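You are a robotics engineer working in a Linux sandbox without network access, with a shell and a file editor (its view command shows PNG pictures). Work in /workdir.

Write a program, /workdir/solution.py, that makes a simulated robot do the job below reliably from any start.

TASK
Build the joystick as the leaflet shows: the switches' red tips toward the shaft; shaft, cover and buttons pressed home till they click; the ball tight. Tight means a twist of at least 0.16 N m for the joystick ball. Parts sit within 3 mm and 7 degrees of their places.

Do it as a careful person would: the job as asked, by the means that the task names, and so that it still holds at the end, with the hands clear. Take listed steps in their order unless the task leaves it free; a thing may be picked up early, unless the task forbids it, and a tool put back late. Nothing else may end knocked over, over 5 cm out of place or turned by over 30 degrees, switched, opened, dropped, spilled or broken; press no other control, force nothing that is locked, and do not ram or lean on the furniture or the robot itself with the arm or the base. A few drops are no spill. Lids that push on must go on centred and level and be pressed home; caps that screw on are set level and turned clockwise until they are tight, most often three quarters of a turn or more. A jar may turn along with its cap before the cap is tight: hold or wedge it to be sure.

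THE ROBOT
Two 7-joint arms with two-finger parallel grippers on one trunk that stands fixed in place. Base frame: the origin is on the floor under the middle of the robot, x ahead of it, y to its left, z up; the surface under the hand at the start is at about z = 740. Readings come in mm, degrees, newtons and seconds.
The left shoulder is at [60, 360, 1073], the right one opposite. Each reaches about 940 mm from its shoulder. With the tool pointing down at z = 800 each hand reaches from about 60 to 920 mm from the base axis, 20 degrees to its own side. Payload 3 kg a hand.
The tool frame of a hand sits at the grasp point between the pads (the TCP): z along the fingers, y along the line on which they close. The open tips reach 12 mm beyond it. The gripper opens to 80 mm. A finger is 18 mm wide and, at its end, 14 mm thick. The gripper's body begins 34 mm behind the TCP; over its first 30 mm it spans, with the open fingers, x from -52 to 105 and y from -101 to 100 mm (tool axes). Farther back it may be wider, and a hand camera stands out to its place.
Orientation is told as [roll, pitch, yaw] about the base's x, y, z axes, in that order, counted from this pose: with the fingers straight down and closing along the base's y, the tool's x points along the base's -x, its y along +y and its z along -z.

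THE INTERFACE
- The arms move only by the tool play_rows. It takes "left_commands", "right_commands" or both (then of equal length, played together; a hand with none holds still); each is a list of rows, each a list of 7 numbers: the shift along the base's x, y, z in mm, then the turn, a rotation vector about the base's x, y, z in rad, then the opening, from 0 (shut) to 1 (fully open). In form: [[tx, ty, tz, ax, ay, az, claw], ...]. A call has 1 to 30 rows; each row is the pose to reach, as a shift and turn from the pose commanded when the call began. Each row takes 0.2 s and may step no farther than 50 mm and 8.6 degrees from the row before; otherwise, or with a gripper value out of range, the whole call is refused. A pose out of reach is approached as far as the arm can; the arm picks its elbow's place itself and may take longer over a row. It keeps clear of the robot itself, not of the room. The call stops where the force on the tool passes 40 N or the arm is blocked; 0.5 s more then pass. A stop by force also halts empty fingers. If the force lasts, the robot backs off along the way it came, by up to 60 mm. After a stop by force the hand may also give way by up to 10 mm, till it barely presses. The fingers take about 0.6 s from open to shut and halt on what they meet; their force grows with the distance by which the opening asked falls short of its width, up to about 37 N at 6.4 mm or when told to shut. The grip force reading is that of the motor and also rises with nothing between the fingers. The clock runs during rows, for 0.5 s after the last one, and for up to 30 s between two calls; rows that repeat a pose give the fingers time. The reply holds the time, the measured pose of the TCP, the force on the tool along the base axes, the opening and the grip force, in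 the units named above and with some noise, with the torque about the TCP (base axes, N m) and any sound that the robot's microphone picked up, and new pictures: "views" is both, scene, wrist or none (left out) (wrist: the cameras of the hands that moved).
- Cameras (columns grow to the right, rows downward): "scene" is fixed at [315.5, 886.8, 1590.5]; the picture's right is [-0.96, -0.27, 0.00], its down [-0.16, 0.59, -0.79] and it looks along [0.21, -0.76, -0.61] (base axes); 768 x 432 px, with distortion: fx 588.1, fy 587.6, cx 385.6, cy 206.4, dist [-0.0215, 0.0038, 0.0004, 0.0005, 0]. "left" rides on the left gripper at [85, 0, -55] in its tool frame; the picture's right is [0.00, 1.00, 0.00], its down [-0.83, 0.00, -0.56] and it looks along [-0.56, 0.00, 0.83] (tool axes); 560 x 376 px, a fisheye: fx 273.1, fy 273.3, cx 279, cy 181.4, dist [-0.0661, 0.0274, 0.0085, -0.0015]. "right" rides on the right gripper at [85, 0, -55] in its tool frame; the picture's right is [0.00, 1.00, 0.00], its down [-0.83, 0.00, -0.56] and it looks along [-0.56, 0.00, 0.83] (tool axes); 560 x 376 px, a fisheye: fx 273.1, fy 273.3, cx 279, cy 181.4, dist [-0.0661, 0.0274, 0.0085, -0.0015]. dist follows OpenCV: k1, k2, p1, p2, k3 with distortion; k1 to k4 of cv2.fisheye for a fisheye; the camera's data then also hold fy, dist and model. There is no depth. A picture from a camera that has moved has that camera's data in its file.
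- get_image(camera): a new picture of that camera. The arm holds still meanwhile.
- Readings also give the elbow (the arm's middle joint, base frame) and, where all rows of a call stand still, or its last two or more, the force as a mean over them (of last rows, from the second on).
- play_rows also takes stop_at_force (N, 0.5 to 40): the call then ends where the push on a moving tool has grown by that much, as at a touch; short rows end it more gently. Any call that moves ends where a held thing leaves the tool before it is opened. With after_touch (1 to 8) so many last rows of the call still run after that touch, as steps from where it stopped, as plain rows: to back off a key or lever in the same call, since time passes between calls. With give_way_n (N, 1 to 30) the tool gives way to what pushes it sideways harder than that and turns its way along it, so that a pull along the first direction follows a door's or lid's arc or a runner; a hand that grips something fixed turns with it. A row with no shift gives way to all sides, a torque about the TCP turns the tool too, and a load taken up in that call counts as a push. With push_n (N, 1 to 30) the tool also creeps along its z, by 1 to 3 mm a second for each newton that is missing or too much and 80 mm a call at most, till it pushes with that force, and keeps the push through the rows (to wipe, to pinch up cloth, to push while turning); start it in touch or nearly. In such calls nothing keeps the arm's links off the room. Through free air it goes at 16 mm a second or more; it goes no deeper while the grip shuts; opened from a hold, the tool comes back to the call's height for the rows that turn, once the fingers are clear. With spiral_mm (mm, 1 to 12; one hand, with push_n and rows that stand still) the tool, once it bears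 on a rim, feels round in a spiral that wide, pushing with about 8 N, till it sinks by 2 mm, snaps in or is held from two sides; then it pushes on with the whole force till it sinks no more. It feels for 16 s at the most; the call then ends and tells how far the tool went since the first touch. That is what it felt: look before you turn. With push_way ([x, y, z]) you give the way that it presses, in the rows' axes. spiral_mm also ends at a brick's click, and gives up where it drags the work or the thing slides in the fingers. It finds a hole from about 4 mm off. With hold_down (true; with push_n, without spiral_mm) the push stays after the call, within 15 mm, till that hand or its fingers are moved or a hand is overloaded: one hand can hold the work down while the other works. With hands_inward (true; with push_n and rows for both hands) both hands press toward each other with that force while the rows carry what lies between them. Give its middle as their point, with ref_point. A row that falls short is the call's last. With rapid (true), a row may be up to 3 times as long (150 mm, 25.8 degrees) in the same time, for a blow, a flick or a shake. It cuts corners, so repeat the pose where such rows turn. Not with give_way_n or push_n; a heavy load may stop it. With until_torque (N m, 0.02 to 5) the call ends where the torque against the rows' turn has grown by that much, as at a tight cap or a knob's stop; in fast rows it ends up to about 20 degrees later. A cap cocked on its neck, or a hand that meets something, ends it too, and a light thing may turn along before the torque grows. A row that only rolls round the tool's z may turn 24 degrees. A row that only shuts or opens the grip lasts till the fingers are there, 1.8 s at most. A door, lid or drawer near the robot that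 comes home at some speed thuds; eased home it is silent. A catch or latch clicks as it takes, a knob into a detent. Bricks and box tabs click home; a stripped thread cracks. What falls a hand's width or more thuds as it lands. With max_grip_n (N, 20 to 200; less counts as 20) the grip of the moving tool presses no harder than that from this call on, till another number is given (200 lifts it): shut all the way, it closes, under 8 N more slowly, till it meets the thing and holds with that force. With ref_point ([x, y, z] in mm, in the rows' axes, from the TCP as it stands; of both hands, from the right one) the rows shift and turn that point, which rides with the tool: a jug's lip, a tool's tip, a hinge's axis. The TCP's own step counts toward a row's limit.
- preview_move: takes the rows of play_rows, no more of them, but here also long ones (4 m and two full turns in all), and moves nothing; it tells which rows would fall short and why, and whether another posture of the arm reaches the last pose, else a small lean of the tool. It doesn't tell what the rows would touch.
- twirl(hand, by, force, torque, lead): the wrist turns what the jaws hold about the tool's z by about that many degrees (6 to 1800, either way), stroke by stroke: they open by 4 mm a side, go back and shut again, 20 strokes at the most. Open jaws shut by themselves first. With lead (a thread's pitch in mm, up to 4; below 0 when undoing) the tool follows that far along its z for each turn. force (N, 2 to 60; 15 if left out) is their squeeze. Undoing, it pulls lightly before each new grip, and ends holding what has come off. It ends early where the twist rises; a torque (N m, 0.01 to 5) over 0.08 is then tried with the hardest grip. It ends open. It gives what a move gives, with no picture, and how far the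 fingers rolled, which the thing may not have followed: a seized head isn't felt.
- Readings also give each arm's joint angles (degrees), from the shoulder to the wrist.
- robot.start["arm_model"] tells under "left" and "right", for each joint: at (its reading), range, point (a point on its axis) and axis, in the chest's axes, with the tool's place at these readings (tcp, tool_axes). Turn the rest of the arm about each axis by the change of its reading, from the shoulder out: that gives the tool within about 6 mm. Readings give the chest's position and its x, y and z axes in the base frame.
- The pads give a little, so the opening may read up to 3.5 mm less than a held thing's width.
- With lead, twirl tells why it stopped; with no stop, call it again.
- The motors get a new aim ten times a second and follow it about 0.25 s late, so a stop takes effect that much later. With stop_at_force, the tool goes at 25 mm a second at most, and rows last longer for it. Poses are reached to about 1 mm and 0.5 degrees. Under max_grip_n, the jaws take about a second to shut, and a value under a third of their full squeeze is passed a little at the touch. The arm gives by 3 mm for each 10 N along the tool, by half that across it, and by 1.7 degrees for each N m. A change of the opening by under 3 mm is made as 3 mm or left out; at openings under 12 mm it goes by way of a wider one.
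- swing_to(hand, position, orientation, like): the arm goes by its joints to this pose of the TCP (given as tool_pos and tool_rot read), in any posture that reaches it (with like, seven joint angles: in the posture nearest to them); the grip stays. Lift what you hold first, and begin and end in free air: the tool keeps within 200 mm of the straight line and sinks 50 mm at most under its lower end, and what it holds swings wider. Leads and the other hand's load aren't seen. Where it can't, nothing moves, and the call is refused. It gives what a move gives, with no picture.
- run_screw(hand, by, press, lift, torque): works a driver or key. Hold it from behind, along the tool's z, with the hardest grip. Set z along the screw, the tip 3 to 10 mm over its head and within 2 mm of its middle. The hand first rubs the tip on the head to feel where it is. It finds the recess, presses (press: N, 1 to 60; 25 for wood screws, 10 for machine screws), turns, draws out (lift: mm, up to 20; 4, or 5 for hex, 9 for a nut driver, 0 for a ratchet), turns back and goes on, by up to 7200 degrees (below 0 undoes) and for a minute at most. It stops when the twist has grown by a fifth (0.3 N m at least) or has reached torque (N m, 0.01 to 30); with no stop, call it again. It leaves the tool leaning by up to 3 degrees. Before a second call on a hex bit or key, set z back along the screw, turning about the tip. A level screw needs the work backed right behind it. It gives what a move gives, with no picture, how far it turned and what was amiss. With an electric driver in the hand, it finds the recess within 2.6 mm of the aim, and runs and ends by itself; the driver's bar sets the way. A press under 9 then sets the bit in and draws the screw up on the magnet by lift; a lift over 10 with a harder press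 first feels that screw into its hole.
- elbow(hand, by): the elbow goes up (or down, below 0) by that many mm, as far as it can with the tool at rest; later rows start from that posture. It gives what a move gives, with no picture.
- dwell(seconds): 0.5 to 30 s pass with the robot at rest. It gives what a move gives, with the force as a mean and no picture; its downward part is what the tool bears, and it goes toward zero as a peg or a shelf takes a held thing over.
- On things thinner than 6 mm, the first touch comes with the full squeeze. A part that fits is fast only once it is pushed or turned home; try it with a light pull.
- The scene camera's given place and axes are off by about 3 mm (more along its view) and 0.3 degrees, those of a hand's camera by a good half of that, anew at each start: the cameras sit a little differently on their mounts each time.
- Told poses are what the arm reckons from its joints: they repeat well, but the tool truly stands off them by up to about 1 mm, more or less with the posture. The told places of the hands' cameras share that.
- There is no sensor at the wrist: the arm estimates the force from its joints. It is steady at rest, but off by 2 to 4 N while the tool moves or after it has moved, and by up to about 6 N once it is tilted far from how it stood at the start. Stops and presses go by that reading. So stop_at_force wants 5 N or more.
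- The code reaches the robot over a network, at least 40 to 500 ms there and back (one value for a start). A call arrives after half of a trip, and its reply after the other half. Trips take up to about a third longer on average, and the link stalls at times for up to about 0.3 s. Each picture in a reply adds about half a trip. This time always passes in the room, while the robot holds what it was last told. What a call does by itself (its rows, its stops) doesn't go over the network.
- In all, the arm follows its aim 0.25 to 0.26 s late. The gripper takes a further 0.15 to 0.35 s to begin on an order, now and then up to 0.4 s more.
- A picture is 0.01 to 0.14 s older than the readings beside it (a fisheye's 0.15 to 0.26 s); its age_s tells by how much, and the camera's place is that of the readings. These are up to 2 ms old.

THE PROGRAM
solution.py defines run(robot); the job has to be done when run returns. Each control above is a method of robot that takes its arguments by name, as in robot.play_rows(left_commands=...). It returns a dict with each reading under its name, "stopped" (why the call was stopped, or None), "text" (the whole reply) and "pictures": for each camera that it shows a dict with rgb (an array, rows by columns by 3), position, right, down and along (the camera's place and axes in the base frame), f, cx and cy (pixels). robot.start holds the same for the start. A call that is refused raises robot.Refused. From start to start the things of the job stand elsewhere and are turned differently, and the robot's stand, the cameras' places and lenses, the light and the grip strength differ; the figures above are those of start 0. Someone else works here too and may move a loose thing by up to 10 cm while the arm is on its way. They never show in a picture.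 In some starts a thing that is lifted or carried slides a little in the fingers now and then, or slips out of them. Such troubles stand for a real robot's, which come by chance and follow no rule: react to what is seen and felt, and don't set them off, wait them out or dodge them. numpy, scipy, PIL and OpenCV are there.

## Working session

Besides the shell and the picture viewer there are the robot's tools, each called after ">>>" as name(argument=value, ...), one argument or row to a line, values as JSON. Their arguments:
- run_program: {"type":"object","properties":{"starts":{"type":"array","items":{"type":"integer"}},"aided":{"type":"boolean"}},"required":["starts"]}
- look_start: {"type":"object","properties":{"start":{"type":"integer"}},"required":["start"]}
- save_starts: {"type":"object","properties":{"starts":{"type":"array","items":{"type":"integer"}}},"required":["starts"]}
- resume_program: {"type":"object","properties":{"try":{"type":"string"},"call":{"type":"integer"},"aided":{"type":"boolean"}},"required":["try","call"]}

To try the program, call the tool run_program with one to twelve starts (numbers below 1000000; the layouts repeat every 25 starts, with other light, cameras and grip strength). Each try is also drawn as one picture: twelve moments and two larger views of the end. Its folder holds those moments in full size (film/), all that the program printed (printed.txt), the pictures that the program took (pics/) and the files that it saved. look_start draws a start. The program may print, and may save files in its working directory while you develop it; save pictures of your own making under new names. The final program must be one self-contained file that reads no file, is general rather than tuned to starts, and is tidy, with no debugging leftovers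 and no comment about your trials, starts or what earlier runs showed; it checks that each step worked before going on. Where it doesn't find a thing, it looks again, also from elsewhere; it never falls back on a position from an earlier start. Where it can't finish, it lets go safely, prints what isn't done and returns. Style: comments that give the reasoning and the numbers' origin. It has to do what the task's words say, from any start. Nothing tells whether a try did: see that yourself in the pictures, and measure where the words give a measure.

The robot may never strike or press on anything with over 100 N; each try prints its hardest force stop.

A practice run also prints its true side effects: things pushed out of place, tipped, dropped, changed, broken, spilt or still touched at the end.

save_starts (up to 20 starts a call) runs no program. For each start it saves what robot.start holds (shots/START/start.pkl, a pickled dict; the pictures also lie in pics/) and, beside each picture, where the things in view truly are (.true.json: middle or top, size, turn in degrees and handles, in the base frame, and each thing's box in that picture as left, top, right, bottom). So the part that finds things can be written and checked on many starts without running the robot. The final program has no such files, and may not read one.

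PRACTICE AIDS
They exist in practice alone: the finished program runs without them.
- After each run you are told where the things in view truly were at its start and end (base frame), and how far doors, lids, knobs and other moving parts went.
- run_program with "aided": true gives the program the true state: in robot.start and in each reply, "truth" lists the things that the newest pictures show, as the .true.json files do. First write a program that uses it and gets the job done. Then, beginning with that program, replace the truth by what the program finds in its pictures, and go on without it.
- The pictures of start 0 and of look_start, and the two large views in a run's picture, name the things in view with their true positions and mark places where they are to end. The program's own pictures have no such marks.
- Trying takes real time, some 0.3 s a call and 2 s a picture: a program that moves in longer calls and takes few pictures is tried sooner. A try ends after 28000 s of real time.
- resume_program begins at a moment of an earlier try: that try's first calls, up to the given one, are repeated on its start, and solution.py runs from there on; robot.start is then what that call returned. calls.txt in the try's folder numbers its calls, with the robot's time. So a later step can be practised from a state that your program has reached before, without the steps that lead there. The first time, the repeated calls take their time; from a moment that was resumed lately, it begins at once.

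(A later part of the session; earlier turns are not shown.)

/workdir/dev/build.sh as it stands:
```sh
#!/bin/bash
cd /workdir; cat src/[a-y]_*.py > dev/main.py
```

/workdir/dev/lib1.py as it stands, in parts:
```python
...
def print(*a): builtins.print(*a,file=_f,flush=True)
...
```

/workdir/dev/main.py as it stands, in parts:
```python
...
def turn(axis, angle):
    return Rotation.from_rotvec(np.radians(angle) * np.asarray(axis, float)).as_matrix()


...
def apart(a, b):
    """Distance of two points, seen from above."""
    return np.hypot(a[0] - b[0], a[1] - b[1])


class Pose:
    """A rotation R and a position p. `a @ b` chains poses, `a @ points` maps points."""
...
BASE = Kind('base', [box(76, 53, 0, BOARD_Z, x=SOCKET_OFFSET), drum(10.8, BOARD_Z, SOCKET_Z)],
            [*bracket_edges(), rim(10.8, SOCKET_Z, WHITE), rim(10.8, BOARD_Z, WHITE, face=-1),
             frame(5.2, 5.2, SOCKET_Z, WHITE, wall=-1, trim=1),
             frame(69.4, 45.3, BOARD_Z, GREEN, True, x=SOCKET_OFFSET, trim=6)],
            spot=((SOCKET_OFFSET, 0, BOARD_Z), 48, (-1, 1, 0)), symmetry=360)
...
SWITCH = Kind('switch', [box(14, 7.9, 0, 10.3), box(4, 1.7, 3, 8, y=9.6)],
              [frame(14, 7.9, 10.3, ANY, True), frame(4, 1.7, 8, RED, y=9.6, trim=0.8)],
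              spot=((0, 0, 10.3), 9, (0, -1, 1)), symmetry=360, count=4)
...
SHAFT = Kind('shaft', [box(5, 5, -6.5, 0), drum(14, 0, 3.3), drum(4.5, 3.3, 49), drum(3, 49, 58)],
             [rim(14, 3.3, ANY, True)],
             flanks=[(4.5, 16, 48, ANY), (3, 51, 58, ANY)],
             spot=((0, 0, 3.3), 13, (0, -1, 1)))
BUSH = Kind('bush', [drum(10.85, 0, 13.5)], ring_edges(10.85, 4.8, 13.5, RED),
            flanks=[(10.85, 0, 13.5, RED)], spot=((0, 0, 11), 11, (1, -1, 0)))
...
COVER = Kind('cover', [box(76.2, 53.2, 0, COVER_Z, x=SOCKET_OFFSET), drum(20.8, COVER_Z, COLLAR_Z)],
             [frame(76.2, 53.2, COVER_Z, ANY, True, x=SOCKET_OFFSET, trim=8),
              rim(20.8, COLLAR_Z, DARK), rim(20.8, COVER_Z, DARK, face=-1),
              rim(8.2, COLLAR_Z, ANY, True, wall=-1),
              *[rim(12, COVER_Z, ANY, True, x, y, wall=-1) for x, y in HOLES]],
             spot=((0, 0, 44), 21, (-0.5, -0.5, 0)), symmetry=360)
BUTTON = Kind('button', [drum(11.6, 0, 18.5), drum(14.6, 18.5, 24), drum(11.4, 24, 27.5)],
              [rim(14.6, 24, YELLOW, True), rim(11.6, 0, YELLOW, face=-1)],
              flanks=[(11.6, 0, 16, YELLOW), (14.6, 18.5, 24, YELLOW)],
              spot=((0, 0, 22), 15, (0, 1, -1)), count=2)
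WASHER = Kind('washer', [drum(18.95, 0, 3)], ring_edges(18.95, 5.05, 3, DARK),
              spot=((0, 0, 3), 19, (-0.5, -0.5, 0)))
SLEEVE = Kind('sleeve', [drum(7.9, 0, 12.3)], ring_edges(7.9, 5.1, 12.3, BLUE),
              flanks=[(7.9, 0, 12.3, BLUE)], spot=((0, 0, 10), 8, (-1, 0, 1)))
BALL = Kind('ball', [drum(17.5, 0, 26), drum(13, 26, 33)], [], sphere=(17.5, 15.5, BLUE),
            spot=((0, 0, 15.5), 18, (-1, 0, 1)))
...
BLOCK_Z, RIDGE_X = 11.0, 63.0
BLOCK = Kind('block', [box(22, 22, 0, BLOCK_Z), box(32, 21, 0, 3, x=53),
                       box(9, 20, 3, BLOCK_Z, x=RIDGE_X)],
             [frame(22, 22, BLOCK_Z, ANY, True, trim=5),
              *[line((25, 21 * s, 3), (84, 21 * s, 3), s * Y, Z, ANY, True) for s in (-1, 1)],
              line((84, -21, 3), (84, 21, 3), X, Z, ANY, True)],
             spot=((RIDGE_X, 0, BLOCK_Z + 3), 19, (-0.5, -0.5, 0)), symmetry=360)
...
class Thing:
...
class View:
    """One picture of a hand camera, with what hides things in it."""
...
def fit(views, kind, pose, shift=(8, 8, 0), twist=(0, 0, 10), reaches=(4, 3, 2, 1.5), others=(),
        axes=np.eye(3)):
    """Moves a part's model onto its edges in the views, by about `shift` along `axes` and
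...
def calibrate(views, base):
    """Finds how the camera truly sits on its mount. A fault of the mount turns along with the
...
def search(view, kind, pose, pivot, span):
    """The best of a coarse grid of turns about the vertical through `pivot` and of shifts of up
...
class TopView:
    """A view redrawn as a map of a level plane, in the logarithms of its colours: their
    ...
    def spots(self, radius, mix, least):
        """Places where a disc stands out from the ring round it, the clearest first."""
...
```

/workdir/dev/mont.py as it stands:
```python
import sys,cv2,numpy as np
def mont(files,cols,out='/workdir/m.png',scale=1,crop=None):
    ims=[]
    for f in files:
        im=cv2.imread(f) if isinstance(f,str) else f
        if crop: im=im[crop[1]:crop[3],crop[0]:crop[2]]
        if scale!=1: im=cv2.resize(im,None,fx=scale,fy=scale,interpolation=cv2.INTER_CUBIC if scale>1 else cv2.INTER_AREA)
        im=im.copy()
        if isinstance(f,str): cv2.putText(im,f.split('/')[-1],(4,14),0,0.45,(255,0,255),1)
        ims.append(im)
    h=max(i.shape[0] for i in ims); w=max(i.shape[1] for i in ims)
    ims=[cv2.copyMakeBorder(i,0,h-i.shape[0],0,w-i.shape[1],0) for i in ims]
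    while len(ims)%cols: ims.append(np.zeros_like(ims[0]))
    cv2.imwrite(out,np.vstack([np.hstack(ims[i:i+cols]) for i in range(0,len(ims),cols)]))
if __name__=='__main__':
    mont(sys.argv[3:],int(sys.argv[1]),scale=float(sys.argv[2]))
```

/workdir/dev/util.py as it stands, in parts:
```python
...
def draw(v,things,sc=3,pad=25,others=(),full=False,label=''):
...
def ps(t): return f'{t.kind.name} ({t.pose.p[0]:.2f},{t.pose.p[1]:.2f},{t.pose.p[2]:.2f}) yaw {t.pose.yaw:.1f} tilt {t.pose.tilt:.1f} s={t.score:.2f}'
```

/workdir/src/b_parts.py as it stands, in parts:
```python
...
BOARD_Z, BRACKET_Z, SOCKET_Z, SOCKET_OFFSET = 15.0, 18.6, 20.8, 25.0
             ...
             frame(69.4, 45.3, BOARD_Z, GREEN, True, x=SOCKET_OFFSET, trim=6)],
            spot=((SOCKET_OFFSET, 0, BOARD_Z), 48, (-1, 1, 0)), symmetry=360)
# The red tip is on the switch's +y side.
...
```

>>> run_program(
  starts=[3,5,7,9,10,13,14,15,20,23],
  aided=true,
)

```text
start 3: the program ran to its end; ended at 42 s after 26 calls; force stops 0; side effects: none; picture: runs/013_start3/film.png
truly, at the start (base frame, mm): micro switch middle [578.0, -316.0, 745.0], turned -132.0 degrees; micro switch middle [654.0, -507.0, 745.0], turned -120.0 degrees; micro switch middle [643.0, -35.0, 745.0], turned -7.0 degrees; micro switch middle [827.0, -289.0, 745.0], turned -83.0 degrees; centring bush middle [572.0, -248.0, 747.0], turned 86.0 degrees; dust washer middle [759.0, -509.0, 752.0], turned -90.0 degrees; shaft sleeve middle [850.0, -361.0, 746.0], turned -73.0 degrees; joystick shaft middle [759.0, -446.0, 777.0], turned -90.0 degrees; joystick cover middle [796.0, 1.0, 763.0], turned 21.0 degrees; fire button middle [836.0, -182.0, 754.0], turned -178.0 degrees; fire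 button middle [855.0, -243.0, 754.0], turned -179.0 degrees; joystick ball middle [612.0, -439.0, 756.0], turned -66.0 degrees; blue adapter middle [700.0, 125.0, 748.0], turned -98.0 degrees; screw tin middle [795.0, 125.0, 750.0], turned -70.0 degrees; white kit box right front ear middle [610.0, 202.0, 741.0], turned to -0.0 degrees (shut 90.0, open 0.0); white kit box right side middle [708.0, 202.0, 741.0], turned to 0.0 degrees (shut 90.0, open 0.0)
truly, at the end (base frame, mm): micro switch middle [578.0, -316.0, 745.0], turned -132.0 degrees; micro switch middle [654.0, -507.0, 745.0], turned -120.0 degrees; micro switch middle [643.0, -35.0, 745.0], turned -7.0 degrees; micro switch middle [827.0, -289.0, 745.0], turned -83.0 degrees; centring bush middle [572.0, -248.0, 747.0], turned 86.0 degrees; dust washer middle [759.0, -509.0, 752.0], turned -90.0 degrees; shaft sleeve middle [850.0, -361.0, 746.0], turned -73.0 degrees; joystick shaft middle [759.0, -446.0, 777.0], turned -90.0 degrees; joystick cover middle [796.0, 1.0, 763.0], turned 21.0 degrees; fire button middle [836.0, -182.0, 754.0], turned -178.0 degrees; fire button middle [855.0, -243.0, 754.0], turned -179.0 degrees; joystick ball middle [612.0, -439.0, 756.0], turned -66.0 degrees; joystick base middle [730.0, -280.0, 750.0], turned -90.0 degrees; parts block middle [759.0, -477.0, 745.0], turned -90.0 degrees; leaflet middle [1055.0, -287.0, 873.0], turned -86.0 degrees; blue adapter middle [700.0, 125.0, 748.0], turned -98.0 degrees
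truly, parts that move: white kit box right front ear turns from 90 (shut) to 0 (open) degrees: -0 at the start, -0 to -0 on the way, -0 at the end; white kit box right side turns from 90 (shut) to 0 (open) degrees: 0 at the start, 0 to 0 on the way, 0 at the end; white kit box inner wall turns from 90 (shut) to 0 (open) degrees: 0 at the start, 0 to 0 on the way, 0 at the end; white kit box wall top turns from 90 (shut) to 0 (open) degrees: -0 at the start, -0 to -0 on the way, -0 at the end; white kit box left front ear turns from 90 (shut) to 0 (open) degrees: -0 at the start, -0 to -0 on the way, -0 at the end

start 5: the program ran to its end; ended at 34 s after 26 calls; force stops 0; side effects: none; picture: runs/013_start5/film.png
truly, at the start (base frame, mm): micro switch middle [740.0, -508.0, 745.0], turned -44.0 degrees; micro switch middle [525.0, -157.0, 745.0], turned 131.0 degrees; micro switch middle [523.0, -261.0, 745.0], turned -98.0 degrees; micro switch middle [440.0, -233.0, 745.0], turned 143.0 degrees; centring bush middle [446.0, -422.0, 747.0], turned 138.0 degrees; dust washer middle [695.0, -422.0, 752.0], turned -94.0 degrees; shaft sleeve middle [637.0, -538.0, 746.0], turned 43.0 degrees; joystick shaft middle [699.0, -359.0, 777.0], turned -94.0 degrees; joystick cover middle [598.0, 48.0, 763.0], turned -178.0 degrees; fire button middle [671.0, -102.0, 754.0], turned 35.0 degrees; fire button middle [577.0, -103.0, 754.0], turned 99.0 degrees; joystick ball middle [738.0, -238.0, 756.0], turned 36.0 degrees; blue adapter middle [600.0, 175.0, 748.0], turned -98.0 degrees; joystick base middle [630.0, -230.0, 750.0], turned -90.0 degrees
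truly, at the end (base frame, mm): micro switch middle [740.0, -508.0, 745.0], turned -44.0 degrees; micro switch middle [525.0, -157.0, 745.0], turned 131.0 degrees; micro switch middle [523.0, -261.0, 745.0], turned -98.0 degrees; micro switch middle [440.0, -233.0, 745.0], turned 143.0 degrees; centring bush middle [446.0, -422.0, 747.0], turned 138.0 degrees; dust washer middle [695.0, -422.0, 752.0], turned -94.0 degrees; shaft sleeve middle [637.0, -538.0, 746.0], turned 43.0 degrees; joystick shaft middle [699.0, -359.0, 777.0], turned -94.0 degrees; joystick cover middle [598.0, 48.0, 763.0], turned -178.0 degrees; fire button middle [671.0, -102.0, 754.0], turned 35.0 degrees; fire button middle [577.0, -103.0, 754.0], turned 99.0 degrees; joystick ball middle [738.0, -238.0, 756.0], turned 36.0 degrees; joystick base middle [630.0, -230.0, 750.0], turned -90.0 degrees; parts block middle [697.0, -391.0, 745.0], turned -94.0 degrees; leaflet middle [884.0, -322.0, 873.0], turned -92.0 degrees; white kit box inner wall middle [463.0, 360.0, 741.0], turned to 0.0 degrees (shut 90.0, open 0.0)
truly, parts that move: white kit box inner wall turns from 90 (shut) to 0 (open) degrees: 0 at the start, 0 to 0 on the way, 0 at the end; white kit box wall top turns from 90 (shut) to 0 (open) degrees: -0 at the start, -0 to -0 on the way, -0 at the end; white kit box left front ear turns from 90 (shut) to 0 (open) degrees: -0 at the start, -0 to -0 on the way, -0 at the end; white kit box front wall turns from 90 (shut) to 0 (open) degrees: -0 at the start, -0 to -0 on the way, -0 at the end; white kit box right side turns from 90 (shut) to 0 (open) degrees: 0 at the start, 0 to 0 on the way, 0 at the end

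start 7: the program ran to its end; ended at 45 s after 26 calls; force stops 0; side effects: none; picture: runs/013_start7/film.png
truly, at the start (base frame, mm): micro switch middle [689.0, -308.0, 745.0], turned -54.0 degrees; micro switch middle [921.0, -218.0, 745.0], turned 121.0 degrees; micro switch middle [600.0, -319.0, 745.0], turned 93.0 degrees; micro switch middle [593.0, -246.0, 745.0], turned 34.0 degrees; centring bush middle [736.0, -332.0, 747.0], turned 126.0 degrees; dust washer middle [803.0, -310.0, 752.0], turned -85.0 degrees; shaft sleeve middle [613.0, -108.0, 746.0], turned 69.0 degrees; joystick shaft middle [798.0, -247.0, 777.0], turned -85.0 degrees; joystick cover middle [840.0, 124.0, 763.0], turned -65.0 degrees; fire button middle [643.0, -39.0, 754.0], turned 38.0 degrees; fire button middle [784.0, 1.0, 754.0], turned 87.0 degrees; joystick ball middle [621.0, 98.0, 756.0], turned -43.0 degrees; joystick base middle [780.0, -130.0, 750.0], turned -90.0 degrees; blue adapter middle [750.0, 275.0, 748.0], turned -98.0 degrees; white kit box right front ear middle [660.0, 352.0, 741.0], turned to -0.0 degrees (shut 90.0, open 0.0)
truly, at the end (base frame, mm): micro switch middle [689.0, -308.0, 745.0], turned -54.0 degrees; micro switch middle [921.0, -218.0, 745.0], turned 121.0 degrees; micro switch middle [600.0, -319.0, 745.0], turned 93.0 degrees; micro switch middle [593.0, -246.0, 745.0], turned 34.0 degrees; centring bush middle [736.0, -332.0, 747.0], turned 126.0 degrees; dust washer middle [803.0, -310.0, 752.0], turned -85.0 degrees; shaft sleeve middle [613.0, -108.0, 746.0], turned 69.0 degrees; joystick shaft middle [798.0, -247.0, 777.0], turned -85.0 degrees; joystick cover middle [840.0, 124.0, 763.0],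 turned -65.0 degrees; fire button middle [643.0, -39.0, 754.0], turned 38.0 degrees; fire button middle [784.0, 1.0, 754.0], turned 87.0 degrees; joystick ball middle [621.0, 98.0, 756.0], turned -43.0 degrees; joystick base middle [780.0, -130.0, 750.0], turned -90.0 degrees; parts block middle [800.0, -279.0, 745.0], turned -85.0 degrees; leaflet middle [1105.0, -113.0, 873.0], turned -104.0 degrees; blue adapter middle [750.0, 275.0, 748.0], turned -98.0 degrees
truly, parts that move: white kit box right front ear turns from 90 (shut) to 0 (open) degrees: -0 at the start, -0 to -0 on the way, -0 at the end; white kit box inner wall turns from 90 (shut) to 0 (open) degrees: 0 at the start, 0 to 0 on the way, 0 at the end; white kit box wall top turns from 90 (shut) to 0 (open) degrees: -0 at the start, -0 to -0 on the way, -0 at the end

start 9: the program ran to its end; ended at 33 s after 26 calls; force stops 0; side effects: none; picture: runs/013_start9/film.png
truly, at the start (base frame, mm): micro switch middle [706.0, -343.0, 745.0], turned -22.0 degrees; micro switch middle [671.0, -221.0, 745.0], turned -14.0 degrees; micro switch middle [879.0, -148.0, 745.0], turned -46.0 degrees; micro switch middle [669.0, 13.0, 745.0], turned -79.0 degrees; centring bush middle [791.0, -461.0, 747.0], turned -164.0 degrees; dust washer middle [786.0, -362.0, 752.0], turned -124.0 degrees; shaft sleeve middle [585.0, -253.0, 746.0], turned -149.0 degrees; joystick shaft middle [821.0, -310.0, 777.0], turned -124.0 degrees; joystick cover middle [714.0, 151.0, 763.0], turned -93.0 degrees; fire button middle [884.0, -68.0, 754.0], turned 51.0 degrees; fire button middle [614.0, -7.0, 754.0], turned -87.0 degrees; joystick ball middle [590.0, -121.0, 756.0], turned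 -153.0 degrees; white kit box right front ear middle [660.0, 352.0, 741.0], turned to -0.0 degrees (shut 90.0, open 0.0); blue adapter middle [750.0, 275.0, 748.0], turned -98.0 degrees; white kit box right side middle [758.0, 352.0, 741.0], turned to 0.0 degrees (shut 90.0, open 0.0); white kit box inner wall middle [613.0, 460.0, 741.0], turned to 0.0 degrees (shut 90.0, open 0.0)
truly, at the end (base frame, mm): micro switch middle [706.0, -343.0, 745.0], turned -22.0 degrees; micro switch middle [671.0, -221.0, 745.0], turned -14.0 degrees; micro switch middle [879.0, -148.0, 745.0], turned -46.0 degrees; micro switch middle [669.0, 13.0, 745.0], turned -79.0 degrees; centring bush middle [791.0, -461.0, 747.0], turned -164.0 degrees; dust washer middle [786.0, -362.0, 752.0], turned -124.0 degrees; shaft sleeve middle [585.0, -253.0, 746.0], turned -149.0 degrees; joystick shaft middle [821.0, -310.0, 777.0], turned -124.0 degrees; joystick cover middle [714.0, 151.0, 763.0], turned -93.0 degrees; fire button middle [884.0, -68.0, 754.0], turned 51.0 degrees; fire button middle [614.0, -7.0, 754.0], turned -87.0 degrees; joystick ball middle [590.0, -121.0, 756.0], turned -153.0 degrees; joystick base middle [780.0, -130.0, 750.0], turned -90.0 degrees; parts block middle [804.0, -336.0, 745.0], turned -124.0 degrees; leaflet middle [1048.0, -253.0, 873.0], turned -83.0 degrees; blue adapter middle [750.0, 275.0, 748.0], turned -98.0 degrees
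truly, parts that move: white kit box right front ear turns from 90 (shut) to 0 (open) degrees: -0 at the start, -0 to -0 on the way, -0 at the end; white kit box right side turns from 90 (shut) to 0 (open) degrees: 0 at the start, 0 to 0 on the way, 0 at the end; white kit box inner wall turns from 90 (shut) to 0 (open) degrees: 0 at the start, 0 to 0 on the way, 0 at the end; white kit box wall top turns from 90 (shut) to 0 (open) degrees: -0 at the start, -0 to -0 on the way, -0 at the end

start 10: the program ran to its end; ended at 40 s after 26 calls; force stops 0; side effects: none; picture: runs/013_start10/film.png
truly, at the start (base frame, mm): micro switch middle [646.0, -324.0, 745.0], turned 1.0 degrees; micro switch middle [573.0, -256.0, 745.0], turned 150.0 degrees; micro switch middle [715.0, -363.0, 745.0], turned -174.0 degrees; micro switch middle [775.0, -310.0, 745.0], turned 151.0 degrees; centring bush middle [690.0, -152.0, 747.0], turned 150.0 degrees; dust washer middle [849.0, -407.0, 752.0], turned -124.0 degrees; shaft sleeve middle [672.0, -408.0, 746.0], turned -5.0 degrees; joystick shaft middle [884.0, -355.0, 777.0], turned -124.0 degrees; joystick cover middle [792.0, 32.0, 763.0], turned -126.0 degrees; fire button middle [625.0, -209.0, 754.0], turned -85.0 degrees; fire button middle [896.0, -107.0, 754.0], turned 153.0 degrees; joystick ball middle [606.0, 11.0, 756.0], turned 83.0 degrees; blue adapter middle [750.0, 225.0, 748.0], turned -98.0 degrees; white kit box right front ear middle [660.0, 302.0, 741.0], turned to -0.0 degrees (shut 90.0, open 0.0); joystick base middle [780.0, -180.0, 750.0], turned -90.0 degrees
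truly, at the end (base frame, mm): micro switch middle [646.0, -324.0, 745.0], turned 1.0 degrees; micro switch middle [573.0, -256.0, 745.0], turned 150.0 degrees; micro switch middle [715.0, -363.0, 745.0], turned -174.0 degrees; micro switch middle [775.0, -310.0, 745.0], turned 151.0 degrees; centring bush middle [690.0, -152.0, 747.0], turned 150.0 degrees; dust washer middle [849.0, -407.0, 752.0], turned -124.0 degrees; shaft sleeve middle [672.0, -408.0, 746.0], turned -5.0 degrees; joystick shaft middle [884.0, -355.0, 777.0], turned -124.0 degrees; joystick cover middle [792.0, 32.0, 763.0], turned -126.0 degrees; fire button middle [625.0, -209.0, 754.0], turned -85.0 degrees; fire button middle [896.0, -107.0, 754.0], turned 153.0 degrees; joystick ball middle [606.0, 11.0, 756.0], turned 83.0 degrees; joystick base middle [780.0, -180.0, 750.0], turned -90.0 degrees; parts block middle [867.0, -381.0, 745.0], turned -124.0 degrees; leaflet middle [1108.0, -172.0, 873.0], turned -105.0 degrees; blue adapter middle [750.0, 225.0, 748.0], turned -98.0 degrees
truly, parts that move: white kit box right front ear turns from 90 (shut) to 0 (open) degrees: -0 at the start, -0 to -0 on the way, -0 at the end; white kit box inner wall turns from 90 (shut) to 0 (open) degrees: 0 at the start, 0 to 0 on the way, 0 at the end; white kit box wall top turns from 90 (shut) to 0 (open) degrees: -0 at the start, -0 to -0 on the way, -0 at the end

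start 13: the program ran to its end; ended at 38 s after 26 calls; force stops 0; side effects: none; picture: runs/013_start13/film.png
truly, at the start (base frame, mm): micro switch middle [735.0, -339.0, 745.0], turned 172.0 degrees; micro switch middle [879.0, -194.0, 745.0], turned -155.0 degrees; micro switch middle [579.0, -146.0, 745.0], turned -53.0 degrees; micro switch middle [670.0, -252.0, 745.0], turned -55.0 degrees; centring bush middle [650.0, -437.0, 747.0], turned -21.0 degrees; dust washer middle [901.0, -453.0, 752.0], turned -55.0 degrees; shaft sleeve middle [584.0, -422.0, 746.0], turned -134.0 degrees; joystick shaft middle [866.0, -401.0, 777.0], turned -55.0 degrees; joystick cover middle [830.0, -24.0, 763.0], turned -45.0 degrees; fire button middle [692.0, -87.0, 754.0], turned 180.0 degrees; fire button middle [617.0, 76.0, 754.0], turned 29.0 degrees; joystick ball middle [601.0, -331.0, 756.0], turned -64.0 degrees
truly, at the end (base frame, mm): micro switch middle [735.0, -339.0, 745.0], turned 172.0 degrees; micro switch middle [879.0, -194.0, 745.0], turned -155.0 degrees; micro switch middle [579.0, -146.0, 745.0], turned -53.0 degrees; micro switch middle [670.0, -252.0, 745.0], turned -55.0 degrees; centring bush middle [650.0, -437.0, 747.0], turned -21.0 degrees; dust washer middle [901.0, -453.0, 752.0], turned -55.0 degrees; shaft sleeve middle [584.0, -422.0, 746.0], turned -134.0 degrees; joystick shaft middle [866.0, -401.0, 777.0], turned -55.0 degrees; joystick cover middle [830.0, -24.0, 763.0], turned -45.0 degrees; fire button middle [692.0, -87.0, 754.0], turned 180.0 degrees; fire button middle [617.0, 76.0, 754.0], turned 29.0 degrees; joystick ball middle [601.0, -331.0, 756.0], turned -64.0 degrees; joystick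 base middle [780.0, -230.0, 750.0], turned -90.0 degrees; parts block middle [884.0, -427.0, 745.0], turned -55.0 degrees; leaflet middle [1101.0, -149.0, 873.0], turned -101.0 degrees; blue adapter middle [750.0, 175.0, 748.0], turned -98.0 degrees
truly, parts that move: white kit box inner wall turns from 90 (shut) to 0 (open) degrees: 0 at the start, 0 to 0 on the way, 0 at the end; white kit box wall top turns from 90 (shut) to 0 (open) degrees: -0 at the start, -0 to -0 on the way, -0 at the end; white kit box right front ear turns from 90 (shut) to 0 (open) degrees: -0 at the start, -0 to -0 on the way, -0 at the end

start 14: the program ran to its end; ended at 34 s after 26 calls; force stops 0; side effects: none; picture: runs/013_start14/film.png
truly, at the start (base frame, mm): micro switch middle [847.0, -192.0, 745.0], turned 98.0 degrees; micro switch middle [641.0, -144.0, 745.0], turned -94.0 degrees; micro switch middle [624.0, -437.0, 745.0], turned -70.0 degrees; micro switch middle [606.0, -31.0, 745.0], turned 101.0 degrees; centring bush middle [575.0, -474.0, 747.0], turned -100.0 degrees; dust washer middle [831.0, -469.0, 752.0], turned -65.0 degrees; shaft sleeve middle [637.0, -188.0, 746.0], turned -25.0 degrees; joystick shaft middle [805.0, -412.0, 777.0], turned -65.0 degrees; joystick cover middle [721.0, -32.0, 763.0], turned -172.0 degrees; fire button middle [596.0, 25.0, 754.0], turned 76.0 degrees; fire button middle [756.0, 68.0, 754.0], turned 83.0 degrees; joystick ball middle [860.0, -131.0, 756.0], turned -79.0 degrees; white kit box right front ear middle [610.0, 252.0, 741.0], turned to -0.0 degrees (shut 90.0, open 0.0); blue adapter middle [700.0, 175.0, 748.0], turned -98.0 degrees; joystick base middle [730.0, -230.0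, 750.0], turned -90.0 degrees; white kit box right side middle [708.0, 252.0, 741.0], turned to 0.0 degrees (shut 90.0, open 0.0)
truly, at the end (base frame, mm): micro switch middle [847.0, -192.0, 745.0], turned 98.0 degrees; micro switch middle [641.0, -144.0, 745.0], turned -94.0 degrees; micro switch middle [624.0, -437.0, 745.0], turned -70.0 degrees; micro switch middle [606.0, -31.0, 745.0], turned 101.0 degrees; centring bush middle [575.0, -474.0, 747.0], turned -100.0 degrees; dust washer middle [831.0, -469.0, 752.0], turned -65.0 degrees; shaft sleeve middle [637.0, -188.0, 746.0], turned -25.0 degrees; joystick shaft middle [805.0, -412.0, 777.0], turned -65.0 degrees; joystick cover middle [721.0, -32.0, 763.0], turned -172.0 degrees; fire button middle [596.0, 25.0, 754.0], turned 76.0 degrees; fire button middle [756.0, 68.0, 754.0], turned 83.0 degrees; joystick ball middle [860.0, -131.0, 756.0], turned -79.0 degrees; joystick base middle [730.0, -230.0, 750.0], turned -90.0 degrees; parts block middle [818.0, -440.0, 745.0], turned -65.0 degrees; leaflet middle [1038.0, -316.0, 873.0], turned -84.0 degrees; blue adapter middle [700.0, 175.0, 748.0], turned -98.0 degrees
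truly, parts that move: white kit box right front ear turns from 90 (shut) to 0 (open) degrees: -0 at the start, -0 to -0 on the way, -0 at the end; white kit box right side turns from 90 (shut) to 0 (open) degrees: 0 at the start, 0 to 0 on the way, 0 at the end; white kit box inner wall turns from 90 (shut) to 0 (open) degrees: 0 at the start, 0 to 0 on the way, 0 at the end; white kit box wall top turns from 90 (shut) to 0 (open) degrees: -0 at the start, -0 to -0 on the way, -0 at the end; white kit box left front ear turns from 90 (shut) to 0 (open) degrees: -0 at the start, -0 to -0 on the way, -0 at the end

start 15: the program ran to its end; ended at 33 s after 26 calls; force stops 0; side effects: none; picture: runs/013_start15/film.png
truly, at the start (base frame, mm): micro switch middle [601.0, -108.0, 745.0], turned 38.0 degrees; micro switch middle [694.0, -469.0, 745.0], turned 134.0 degrees; micro switch middle [598.0, -42.0, 745.0], turned -74.0 degrees; micro switch middle [837.0, -79.0, 745.0], turned 24.0 degrees; centring bush middle [850.0, -200.0, 747.0], turned -46.0 degrees; dust washer middle [747.0, -352.0, 752.0], turned -92.0 degrees; shaft sleeve middle [677.0, -356.0, 746.0], turned 4.0 degrees; joystick shaft middle [749.0, -289.0, 777.0], turned -92.0 degrees; joystick cover middle [814.0, 61.0, 763.0], turned 85.0 degrees; fire button middle [744.0, 212.0, 754.0], turned -31.0 degrees; fire button middle [544.0, -95.0, 754.0], turned -34.0 degrees; joystick ball middle [606.0, 99.0, 756.0], turned 59.0 degrees; parts block middle [748.0, -321.0, 745.0], turned -92.0 degrees; blue adapter middle [700.0, 275.0, 748.0], turned -98.0 degrees; white kit box right front ear middle [610.0, 352.0, 741.0], turned to -0.0 degrees (shut 90.0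, open 0.0); white kit box right side middle [708.0, 352.0, 741.0], turned to 0.0 degrees (shut 90.0, open 0.0)
truly, at the end (base frame, mm): micro switch middle [601.0, -108.0, 745.0], turned 38.0 degrees; micro switch middle [694.0, -469.0, 745.0], turned 134.0 degrees; micro switch middle [598.0, -42.0, 745.0], turned -74.0 degrees; micro switch middle [837.0, -79.0, 745.0], turned 24.0 degrees; centring bush middle [850.0, -200.0, 747.0], turned -46.0 degrees; dust washer middle [747.0, -352.0, 752.0], turned -92.0 degrees; shaft sleeve middle [677.0, -356.0, 746.0], turned 4.0 degrees; joystick shaft middle [749.0, -289.0, 777.0], turned -92.0 degrees; joystick cover middle [814.0, 61.0, 763.0], turned 85.0 degrees; fire button middle [744.0, 212.0, 754.0], turned -31.0 degrees; fire button middle [544.0, -95.0, 754.0], turned -34.0 degrees; joystick ball middle [606.0, 99.0, 756.0], turned 59.0 degrees; joystick base middle [730.0, -130.0, 750.0], turned -90.0 degrees; parts block middle [748.0, -321.0, 745.0], turned -92.0 degrees; leaflet middle [1043.0, -102.0, 873.0], turned -106.0 degrees; white kit box inner wall middle [563.0, 460.0, 741.0], turned to 0.0 degrees (shut 90.0, open 0.0)
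truly, parts that move: white kit box right front ear turns from 90 (shut) to 0 (open) degrees: -0 at the start, -0 to -0 on the way, -0 at the end; white kit box right side turns from 90 (shut) to 0 (open) degrees: 0 at the start, 0 to 0 on the way, 0 at the end; white kit box inner wall turns from 90 (shut) to 0 (open) degrees: 0 at the start, 0 to 0 on the way, 0 at the end; white kit box wall top turns from 90 (shut) to 0 (open) degrees: -0 at the start, -0 to -0 on the way, -0 at the end

start 20: the program ran to its end; ended at 36 s after 26 calls; force stops 0; side effects: none; picture: runs/013_start20/film.png
truly, at the start (base frame, mm): micro switch middle [628.0, -329.0, 745.0], turned 86.0 degrees; micro switch middle [526.0, -16.0, 745.0], turned 70.0 degrees; micro switch middle [572.0, -320.0, 745.0], turned -13.0 degrees; micro switch middle [536.0, -377.0, 745.0], turned 129.0 degrees; centring bush middle [479.0, -21.0, 747.0], turned 94.0 degrees; dust washer middle [683.0, -361.0, 752.0], turned -88.0 degrees; shaft sleeve middle [525.0, -212.0, 746.0], turned 176.0 degrees; joystick shaft middle [681.0, -298.0, 777.0], turned -88.0 degrees; joystick cover middle [566.0, 112.0, 763.0], turned -111.0 degrees; fire button middle [562.0, -155.0, 754.0], turned 79.0 degrees; fire button middle [516.0, -80.0, 754.0], turned -64.0 degrees; joystick ball middle [815.0, 75.0, 756.0], turned -147.0 degrees; joystick base middle [680.0, -130.0, 750.0], turned -90.0 degrees; leaflet middle [927.0, -233.0, 873.0], turned -107.0 degrees; parts block middle [682.0, -329.0, 745.0], turned -88.0 degrees; blue adapter middle [650.0, 275.0, 748.0], turned -98.0 degrees
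truly, at the end (base frame, mm): micro switch middle [628.0, -329.0, 745.0], turned 86.0 degrees; micro switch middle [526.0, -16.0, 745.0], turned 70.0 degrees; micro switch middle [572.0, -320.0, 745.0], turned -13.0 degrees; micro switch middle [536.0, -377.0, 745.0], turned 129.0 degrees; centring bush middle [479.0, -21.0, 747.0], turned 94.0 degrees; dust washer middle [683.0, -361.0, 752.0], turned -88.0 degrees; shaft sleeve middle [525.0, -212.0, 746.0], turned 176.0 degrees; joystick shaft middle [681.0, -298.0, 777.0], turned -88.0 degrees; joystick cover middle [566.0, 112.0, 763.0], turned -111.0 degrees; fire button middle [562.0, -155.0, 754.0], turned 79.0 degrees; fire button middle [516.0, -80.0, 754.0], turned -64.0 degrees; joystick ball middle [815.0, 75.0, 756.0], turned -147.0 degrees; joystick base middle [680.0, -130.0, 750.0], turned -90.0 degrees; parts block middle [682.0, -329.0, 745.0], turned -88.0 degrees; leaflet middle [927.0, -233.0, 873.0], turned -107.0 degrees; white kit box inner wall middle [513.0, 460.0, 741.0], turned to 0.0 degrees (shut 90.0, open 0.0)
truly, parts that move: white kit box inner wall turns from 90 (shut) to 0 (open) degrees: 0 at the start, 0 to 0 on the way, 0 at the end; white kit box wall top turns from 90 (shut) to 0 (open) degrees: -0 at the start, -0 to -0 on the way, -0 at the end; white kit box front wall turns from 90 (shut) to 0 (open) degrees: -0 at the start, -0 to -0 on the way, -0 at the end; white kit box right front ear turns from 90 (shut) to 0 (open) degrees: -0 at the start, -0 to -0 on the way, -0 at the end; white kit box right side turns from 90 (shut) to 0 (open) degrees: 0 at the start, 0 to 0 on the way, 0 at the end

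start 23: the program ran to its end; ended at 47 s after 26 calls; force stops 0; side effects: none; picture: runs/013_start23/film.png
truly, at the start (base frame, mm): micro switch middle [554.0, -212.0, 745.0], turned -95.0 degrees; micro switch middle [592.0, -266.0, 745.0], turned 107.0 degrees; micro switch middle [532.0, -326.0, 745.0], turned 122.0 degrees; micro switch middle [893.0, -442.0, 745.0], turned -63.0 degrees; centring bush middle [628.0, -360.0, 747.0], turned 1.0 degrees; dust washer middle [739.0, -458.0, 752.0], turned -60.0 degrees; shaft sleeve middle [558.0, -402.0, 746.0], turned -149.0 degrees; joystick shaft middle [707.0, -403.0, 777.0], turned -60.0 degrees; joystick cover middle [803.0, 27.0, 763.0], turned 114.0 degrees; fire button middle [821.0, -103.0, 754.0], turned -169.0 degrees; fire button middle [543.0, 20.0, 754.0], turned -56.0 degrees; joystick ball middle [811.0, -341.0, 756.0], turned 2.0 degrees; blue adapter middle [700.0, 175.0, 748.0], turned -98.0 degrees; parts block middle [723.0, -430.0, 745.0], turned -60.0 degrees; joystick base middle [730.0, -230.0, 750.0], turned -90.0 degrees; white kit box right front ear middle [610.0, 252.0, 741.0], turned to -0.0 degrees (shut 90.0, open 0.0)
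truly, at the end (base frame, mm): micro switch middle [554.0, -212.0, 745.0], turned -95.0 degrees; micro switch middle [592.0, -266.0, 745.0], turned 107.0 degrees; micro switch middle [532.0, -326.0, 745.0], turned 122.0 degrees; micro switch middle [893.0, -442.0, 745.0], turned -63.0 degrees; centring bush middle [628.0, -360.0, 747.0], turned 1.0 degrees; dust washer middle [739.0, -458.0, 752.0], turned -60.0 degrees; shaft sleeve middle [558.0, -402.0, 746.0], turned -149.0 degrees; joystick shaft middle [707.0, -403.0, 777.0], turned -60.0 degrees; joystick cover middle [803.0, 27.0, 763.0], turned 114.0 degrees; fire button middle [821.0, -103.0, 754.0], turned -169.0 degrees; fire button middle [543.0, 20.0, 754.0], turned -56.0 degrees; joystick ball middle [811.0, -341.0, 756.0], turned 2.0 degrees; joystick base middle [730.0, -230.0, 750.0], turned -90.0 degrees; parts block middle [723.0, -430.0, 745.0], turned -60.0 degrees; leaflet middle [1032.0, -168.0, 873.0], turned -87.0 degrees; blue adapter middle [700.0, 175.0, 748.0], turned -98.0 degrees
truly, parts that move: white kit box right front ear turns from 90 (shut) to 0 (open) degrees: -0 at the start, -0 to -0 on the way, -0 at the end; white kit box inner wall turns from 90 (shut) to 0 (open) degrees: 0 at the start, 0 to 0 on the way, 0 at the end; white kit box wall top turns from 90 (shut) to 0 (open) degrees: -0 at the start, -0 to -0 on the way, -0 at the end; white kit box left front ear turns from 90 (shut) to 0 (open) degrees: -0 at the start, -0 to -0 on the way, -0 at the end; white kit box right side turns from 90 (shut) to 0 (open) degrees: 0 at the start, 0 to 0 on the way, 0 at the end
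```

```bash
cd /workdir; cat > src/d_finding.py <<'E'

# ------------------------------------------------------------------------------- finding

LOOSE_KINDS = (COVER, BLOCK, SHAFT, WASHER, BALL, BUTTON, BUSH, SLEEVE, SWITCH)
SURE = 0.5  # a part's score from which it counts as found


def top_view(view, table, size=330):
    """The table around the foot of the camera; farther off, the picture is too slanted."""
    xs, ys = (c + np.arange(-size, size, TopView.CELL) for c in view.pose.p[:2])
    return TopView(view, table + 12, xs, ys)


def rest_heights(kind, table):
    return [table + BLOCK_Z] if kind in (SHAFT, WASHER) else [table]


def notice(view, kinds, table):
    """Everything in one view that looks like a part of these kinds."""
    top, found = top_view(view, table), []
    for kind in kinds:
        spot, radius, mix = kind.spot
        for z in rest_heights(kind, table):
            for place, merit in list(zip(*top.spots(radius, mix, 0.07)))[:4 * kind.count + 6]:
                ray = place - view.pose.p
                pivot = view.pose.p + ray * (z + spot[2] - view.pose.p[2]) / ray[2]
                start = search(view, kind, Pose(p=pivot - spot), pivot, 3 + radius / 4)
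                thing = fit([view], kind, start, twist=(0, 0, 10 * bool(kind.symmetry)),
                            reaches=(3, 2, 1.5))
                thing.merit = merit
                if thing.score > 0.6 * SURE:
                    found.append(thing)
    return found

E
dev/build.sh; cat >> dev/util.py <<'E'
NAMES={'micro switch':SWITCH,'centring bush':BUSH,'dust washer':WASHER,'shaft sleeve':SLEEVE,'joystick shaft':SHAFT,'joystick cover':COVER,'fire button':BUTTON,'joystick ball':BALL,'joystick base':BASE,'parts block':BLOCK}
def truths(ts):
    d={}
    for t in ts:
        if t['name'] in NAMES:
            k=NAMES[t['name']]; R=turn(Z,t['yaw']); p=np.array(t['centre'])-R@k.middle
            d[(k.name,tuple(t['centre']))]=Thing(k,Pose(R,p))
    return list(d.values())
def loadsurvey(d):
    log=pickle.load(open(d+'/log.pkl','rb'))
    V={n:View(p,Pose(),Pose(R,t),w) for n,p,R,t,w,_ in log}
    return V,truths([t for l in log for t in l[5]])
import glob
SURV=['runs/012_start1']+sorted(glob.glob('runs/013_*'))
E
cat > dev/t4.py <<'E'
from util import *
import time,collections
res=collections.defaultdict(list); allf={}
for d in SURV:
    V,T=loadsurvey(d); t0=time.time()
    b=max(notice(V['first'],[BASE],740),key=lambda t:t.score)
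    cv=[v for n,v in V.items() if n[0]=='c']
    m,bp=calibrate(cv,b.pose)
    tb=[t for t in T if t.kind is BASE][0]
    print(d,ps(b),'cal',m.p.round(2),np.degrees(Rotation.from_matrix(m.R).as_rotvec()).round(2),(bp.p-tb.pose.p).round(2),round(bp.yaw,2), 'spread',np.std([fit([v],BASE,bp,(8,8,3)).pose.p for v in cv],0).round(2),round(time.time()-t0,1))
    for n,v in V.items():
        if n[0] not in 'st': continue
        v.pose=v.told@m
        for f in notice(v,LOOSE_KINDS,bp.p[2]):
            e=min((apart(f.middle,t.middle) for t in T if t.kind is f.kind),default=99)
            res[f.kind.name].append((e<4,f.score,f.merit,e,d,n,f.middle))
    print(round(time.time()-t0,1))
for k,r in res.items():
    g=np.array([x[1:4] for x in r if x[0]]); b=np.array([x[1:3] for x in r if not x[0]]).reshape(-1,2)
    print(k,len(g),'score',np.percentile(g[:,0],[5,25,50,90]).round(2),'merit',np.percentile(g[:,1],[0,5,50,100]).round(2),'err',np.percentile(g[:,2],[50,95]).round(1),'| false',len(b),np.sort(b[:,0])[::-1][[i for i in (0,3,10,30) if i<len(b)]].round(2))
E
python3 dev/t4.py
```

```text
Traceback (most recent call last):
  File "/workdir/dev/t4.py", line 6, in <module>
    b=max(notice(V['first'],[BASE],740),key=lambda t:t.score)
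ValueError: max() iterable argument is empty
```

```bash
cd /workdir; cat > dev/t5.py <<'E'
from util import *
V,T=loadsurvey(SURV[0]); v=V['first']; top=top_view(v,740)
print(top.seen.mean(), top.spots(48,(-1,1,0),0.07))
k=BASE; place=top.spots(48,(-1,1,0),0.07)[0][0]; pivot=place+[0,0,3]
s=search(v,k,Pose(p=pivot-k.spot[0]),pivot,15); print(s.p,s.yaw)
t=fit([v],k,s,reaches=(3,2,1.5)); print(ps(t))
mont([draw(v,[t],1.5,full=True),np.clip((np.exp(top.colour)-8)*top.seen[...,None],0,255).astype(np.uint8)[::-1,::-1,::-1]],2)
E
python3 dev/t5.py
```

```text
0.6326170798898072 (array([[ 629.5, -261.8,  752. ],
       [ 471.5, -485.8,  752. ],
       [ 461.5, -369.8,  752. ],
       [ 683.5,   22.2,  752. ],
       [ 455.5,   16.2,  752. ],
       [ 459.5, -115.8,  752. ],
       [ 737.5, -133.8,  752. ],
       [ 693.5, -397.8,  752. ],
       [ 453.5,  -51.8,  752. ],
       [ 563.5, -387.8,  752. ],
       [ 743.5, -287.8,  752. ]]), array([1.0391996 , 0.25502652, 0.19761269, 0.16167001, 0.1534783 ,
       0.13650586, 0.13635279, 0.1282521 , 0.1265451 , 0.11368921,
       0.08174714], dtype=float32))
[ 606.30561835 -227.44634662  740.        ] -63.39896332474389
base (606.62,-226.64,740.00) yaw -64.1 tilt 0.0 s=0.24
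```

View /workdir/m.png

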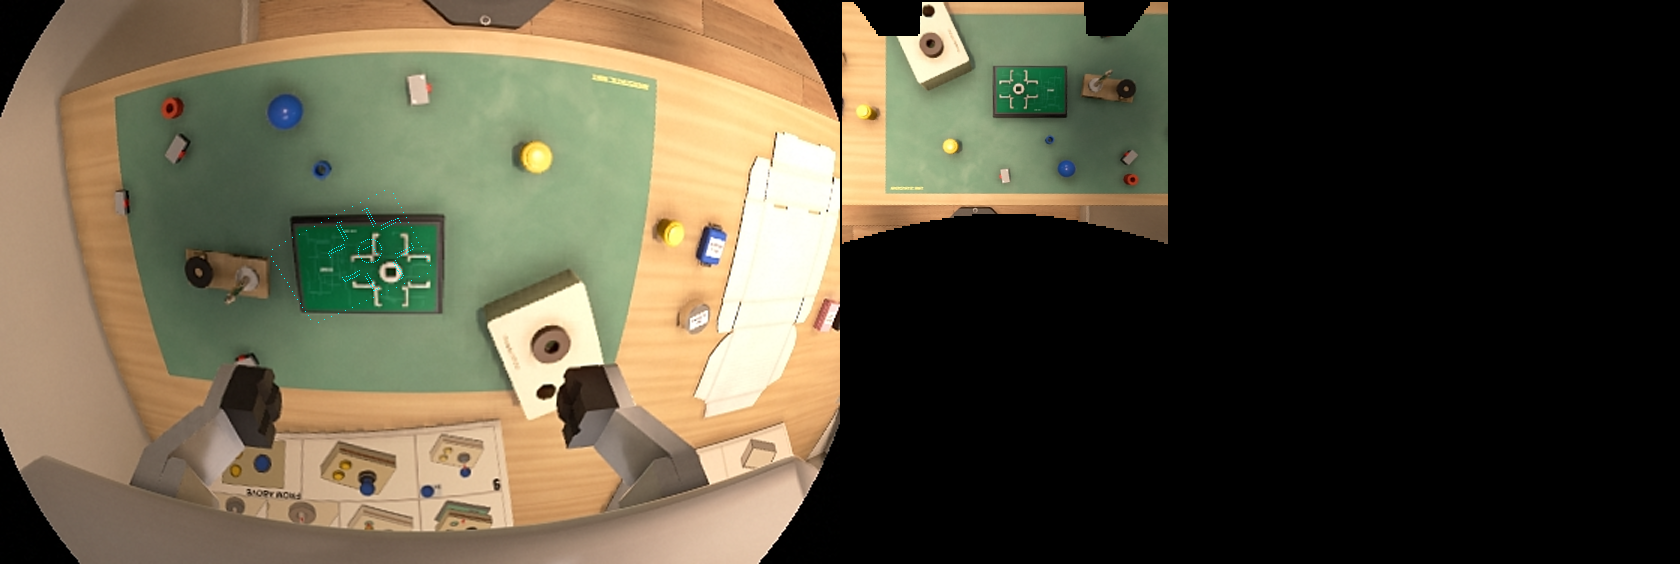

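```bash
cd /workdir; python3 - <<'E'
s=open('src/b_parts.py').read()
s=s.replace("spot=((SOCKET_OFFSET, 0, BOARD_Z), 48, (-1, 1, 0))","spot=((54, 0, BOARD_Z), 44, (-1, 1, 0))")
open('src/b_parts.py','w').write(s)
s=open('src/d_finding.py').read()
a=s.index("def top_view"); b=s.index("def rest_heights")
s=s[:a]+'''def top_view(view, table):
    """The table as far as the camera looks down on it at more than about 35 degrees."""
    size = 1.3 * (view.pose.p[2] - table)
    middle = view.pose.p + 0.3 * size * view.pose.R[:, 2]
    return TopView(view, table + 12, *(c + np.arange(-size, size, TopView.CELL) for c in middle[:2]))


'''+s[b:]
open('src/d_finding.py','w').write(s)
E
dev/build.sh; python3 dev/t4.py
```

```text
runs/012_start1 base (627.90,-207.54,740.00) yaw -90.2 tilt 0.0 s=0.83 cal [ 0.25  0.05 -0.66] [-0.16  0.07 -0.15] [ 0.48 -1.19 -2.42] -89.89 spread [0.34 0.11 0.39] 2.2
23.6
runs/013_start10 base (781.81,-158.20,740.00) yaw -90.1 tilt 0.0 s=0.77 cal [ 1.67 -0.94 -0.45] [ 0.01  0.03 -0.02] [-0.06 -1.11 -0.32] -90.0 spread [0.04 0.13 0.09] 1.7
22.7
runs/013_start13 base (781.73,-206.97,740.00) yaw -90.2 tilt 0.0 s=0.84 cal [-0.23  0.17 -0.06] [-0.05  0.03  0.03] [ 0.09 -0.29  2.  ] -90.06 spread [0.09 0.1  0.45] 1.8
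25.1
runs/013_start14 base (728.51,-206.57,740.00) yaw -89.8 tilt 0.0 s=0.74 cal [-0.05 -1.26 -0.96] [0.04 0.07 0.03] [-0.54 -2.04 -1.92] -90.08 spread [0.05 0.16 0.35] 2.0
24.9
runs/013_start15 base (728.16,-106.32,740.00) yaw -90.2 tilt 0.0 s=0.85 cal [-0.68 -1.98 -1.71] [ 0.05 -0.01  0.04] [-0.49 -0.66 -1.93] -90.14 spread [0.3  0.21 0.68] 2.1
23.3
runs/013_start20 base (679.33,-104.44,740.00) yaw -90.3 tilt 0.0 s=0.72 cal [-0.14  1.53  1.7 ] [-0.07 -0.07 -0.06] [-0.51 -1.25  3.09] -90.02 spread [0.1  0.37 0.23] 2.3
24.5
runs/013_start23 base (732.07,-207.66,740.00) yaw -90.0 tilt 0.0 s=0.81 cal [1.14 0.49 0.5 ] [-0.02  0.13  0.06] [ 0.87 -0.04  0.64] -89.96 spread [0.06 0.16 0.26] 1.8
22.2
runs/013_start3 base (733.25,-257.80,740.00) yaw -90.1 tilt 0.0 s=0.80 cal [ 1.16 -0.65 -0.57] [0.17 0.1  0.05] [ 0.22 -1.04 -0.22] -89.93 spread [0.09 0.07 0.11] 1.8
21.2
runs/013_start5 base (631.88,-204.90,740.00) yaw -90.2 tilt 0.0 s=0.81 cal [ 0.24 -0.26 -0.24] [0.04 0.06 0.04] [ 0.41 -0.52  1.62] -89.98 spread [0.13 0.15 0.23] 2.1
22.6
runs/013_start7 base (775.09,-108.24,740.00) yaw -89.9 tilt 0.0 s=0.84 cal [ 1.36 -0.04  0.08] [-0.04  0.02 -0.16] [-0.08 -0.32 -3.09] -89.86 spread [0.14 0.18 0.27] 1.7
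21.3
runs/013_start9 base (783.90,-106.24,740.00) yaw -90.3 tilt 0.0 s=0.83 cal [ 0.47 -0.71 -0.99] [-0.04  0.06  0.16] [-0.12 -0.94  2.93] -90.27 spread [0.19 0.2  0.42] 1.8
22.1
cover 47 score [0.76 0.93 0.97 1.  ] merit [0.46 0.68 0.83 1.05] err [1.6 3.4] | false 127 [1.   0.44 0.39 0.34]
block 56 score [0.64 0.72 0.77 0.86] merit [0.51 0.61 0.79 0.91] err [1.3 3.1] | false 436 [0.8  0.76 0.72 0.65]
shaft 40 score [0.71 0.81 0.87 0.93] merit [0.15 0.16 0.19 0.24] err [1.5 3.1] | false 336 [0.67 0.6  0.52 0.47]
washer 60 score [0.64 0.78 0.91 0.98] merit [0.51 0.61 0.79 0.91] err [1.4 3. ] | false 382 [0.67 0.58 0.54 0.49]
ball 42 score [0.35 0.4  0.46 0.65] merit [0.68 0.95 1.16 1.28] err [1.6 3.3] | false 161 [0.53 0.48 0.44 0.4 ]
button 99 score [0.44 0.58 0.67 0.9 ] merit [0.16 0.45 0.92 1.46] err [1.4 3.2] | false 326 [0.76 0.57 0.52 0.47]
bush 43 score [0.65 0.78 0.9  1.  ] merit [0.68 0.79 1.02 1.18] err [1.3 3.1] | false 236 [0.98 0.57 0.52 0.48]
sleeve 44 score [0.57 0.64 0.69 0.84] merit [0.41 0.49 0.91 1.44] err [1.4 2.8] | false 246 [0.63 0.57 0.49 0.44]
switch 87 score [0.76 0.85 0.9  0.96] merit [0.11 0.12 0.15 0.24] err [1.5 3.1] | false 1256 [0.9  0.86 0.76 0.67]
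```

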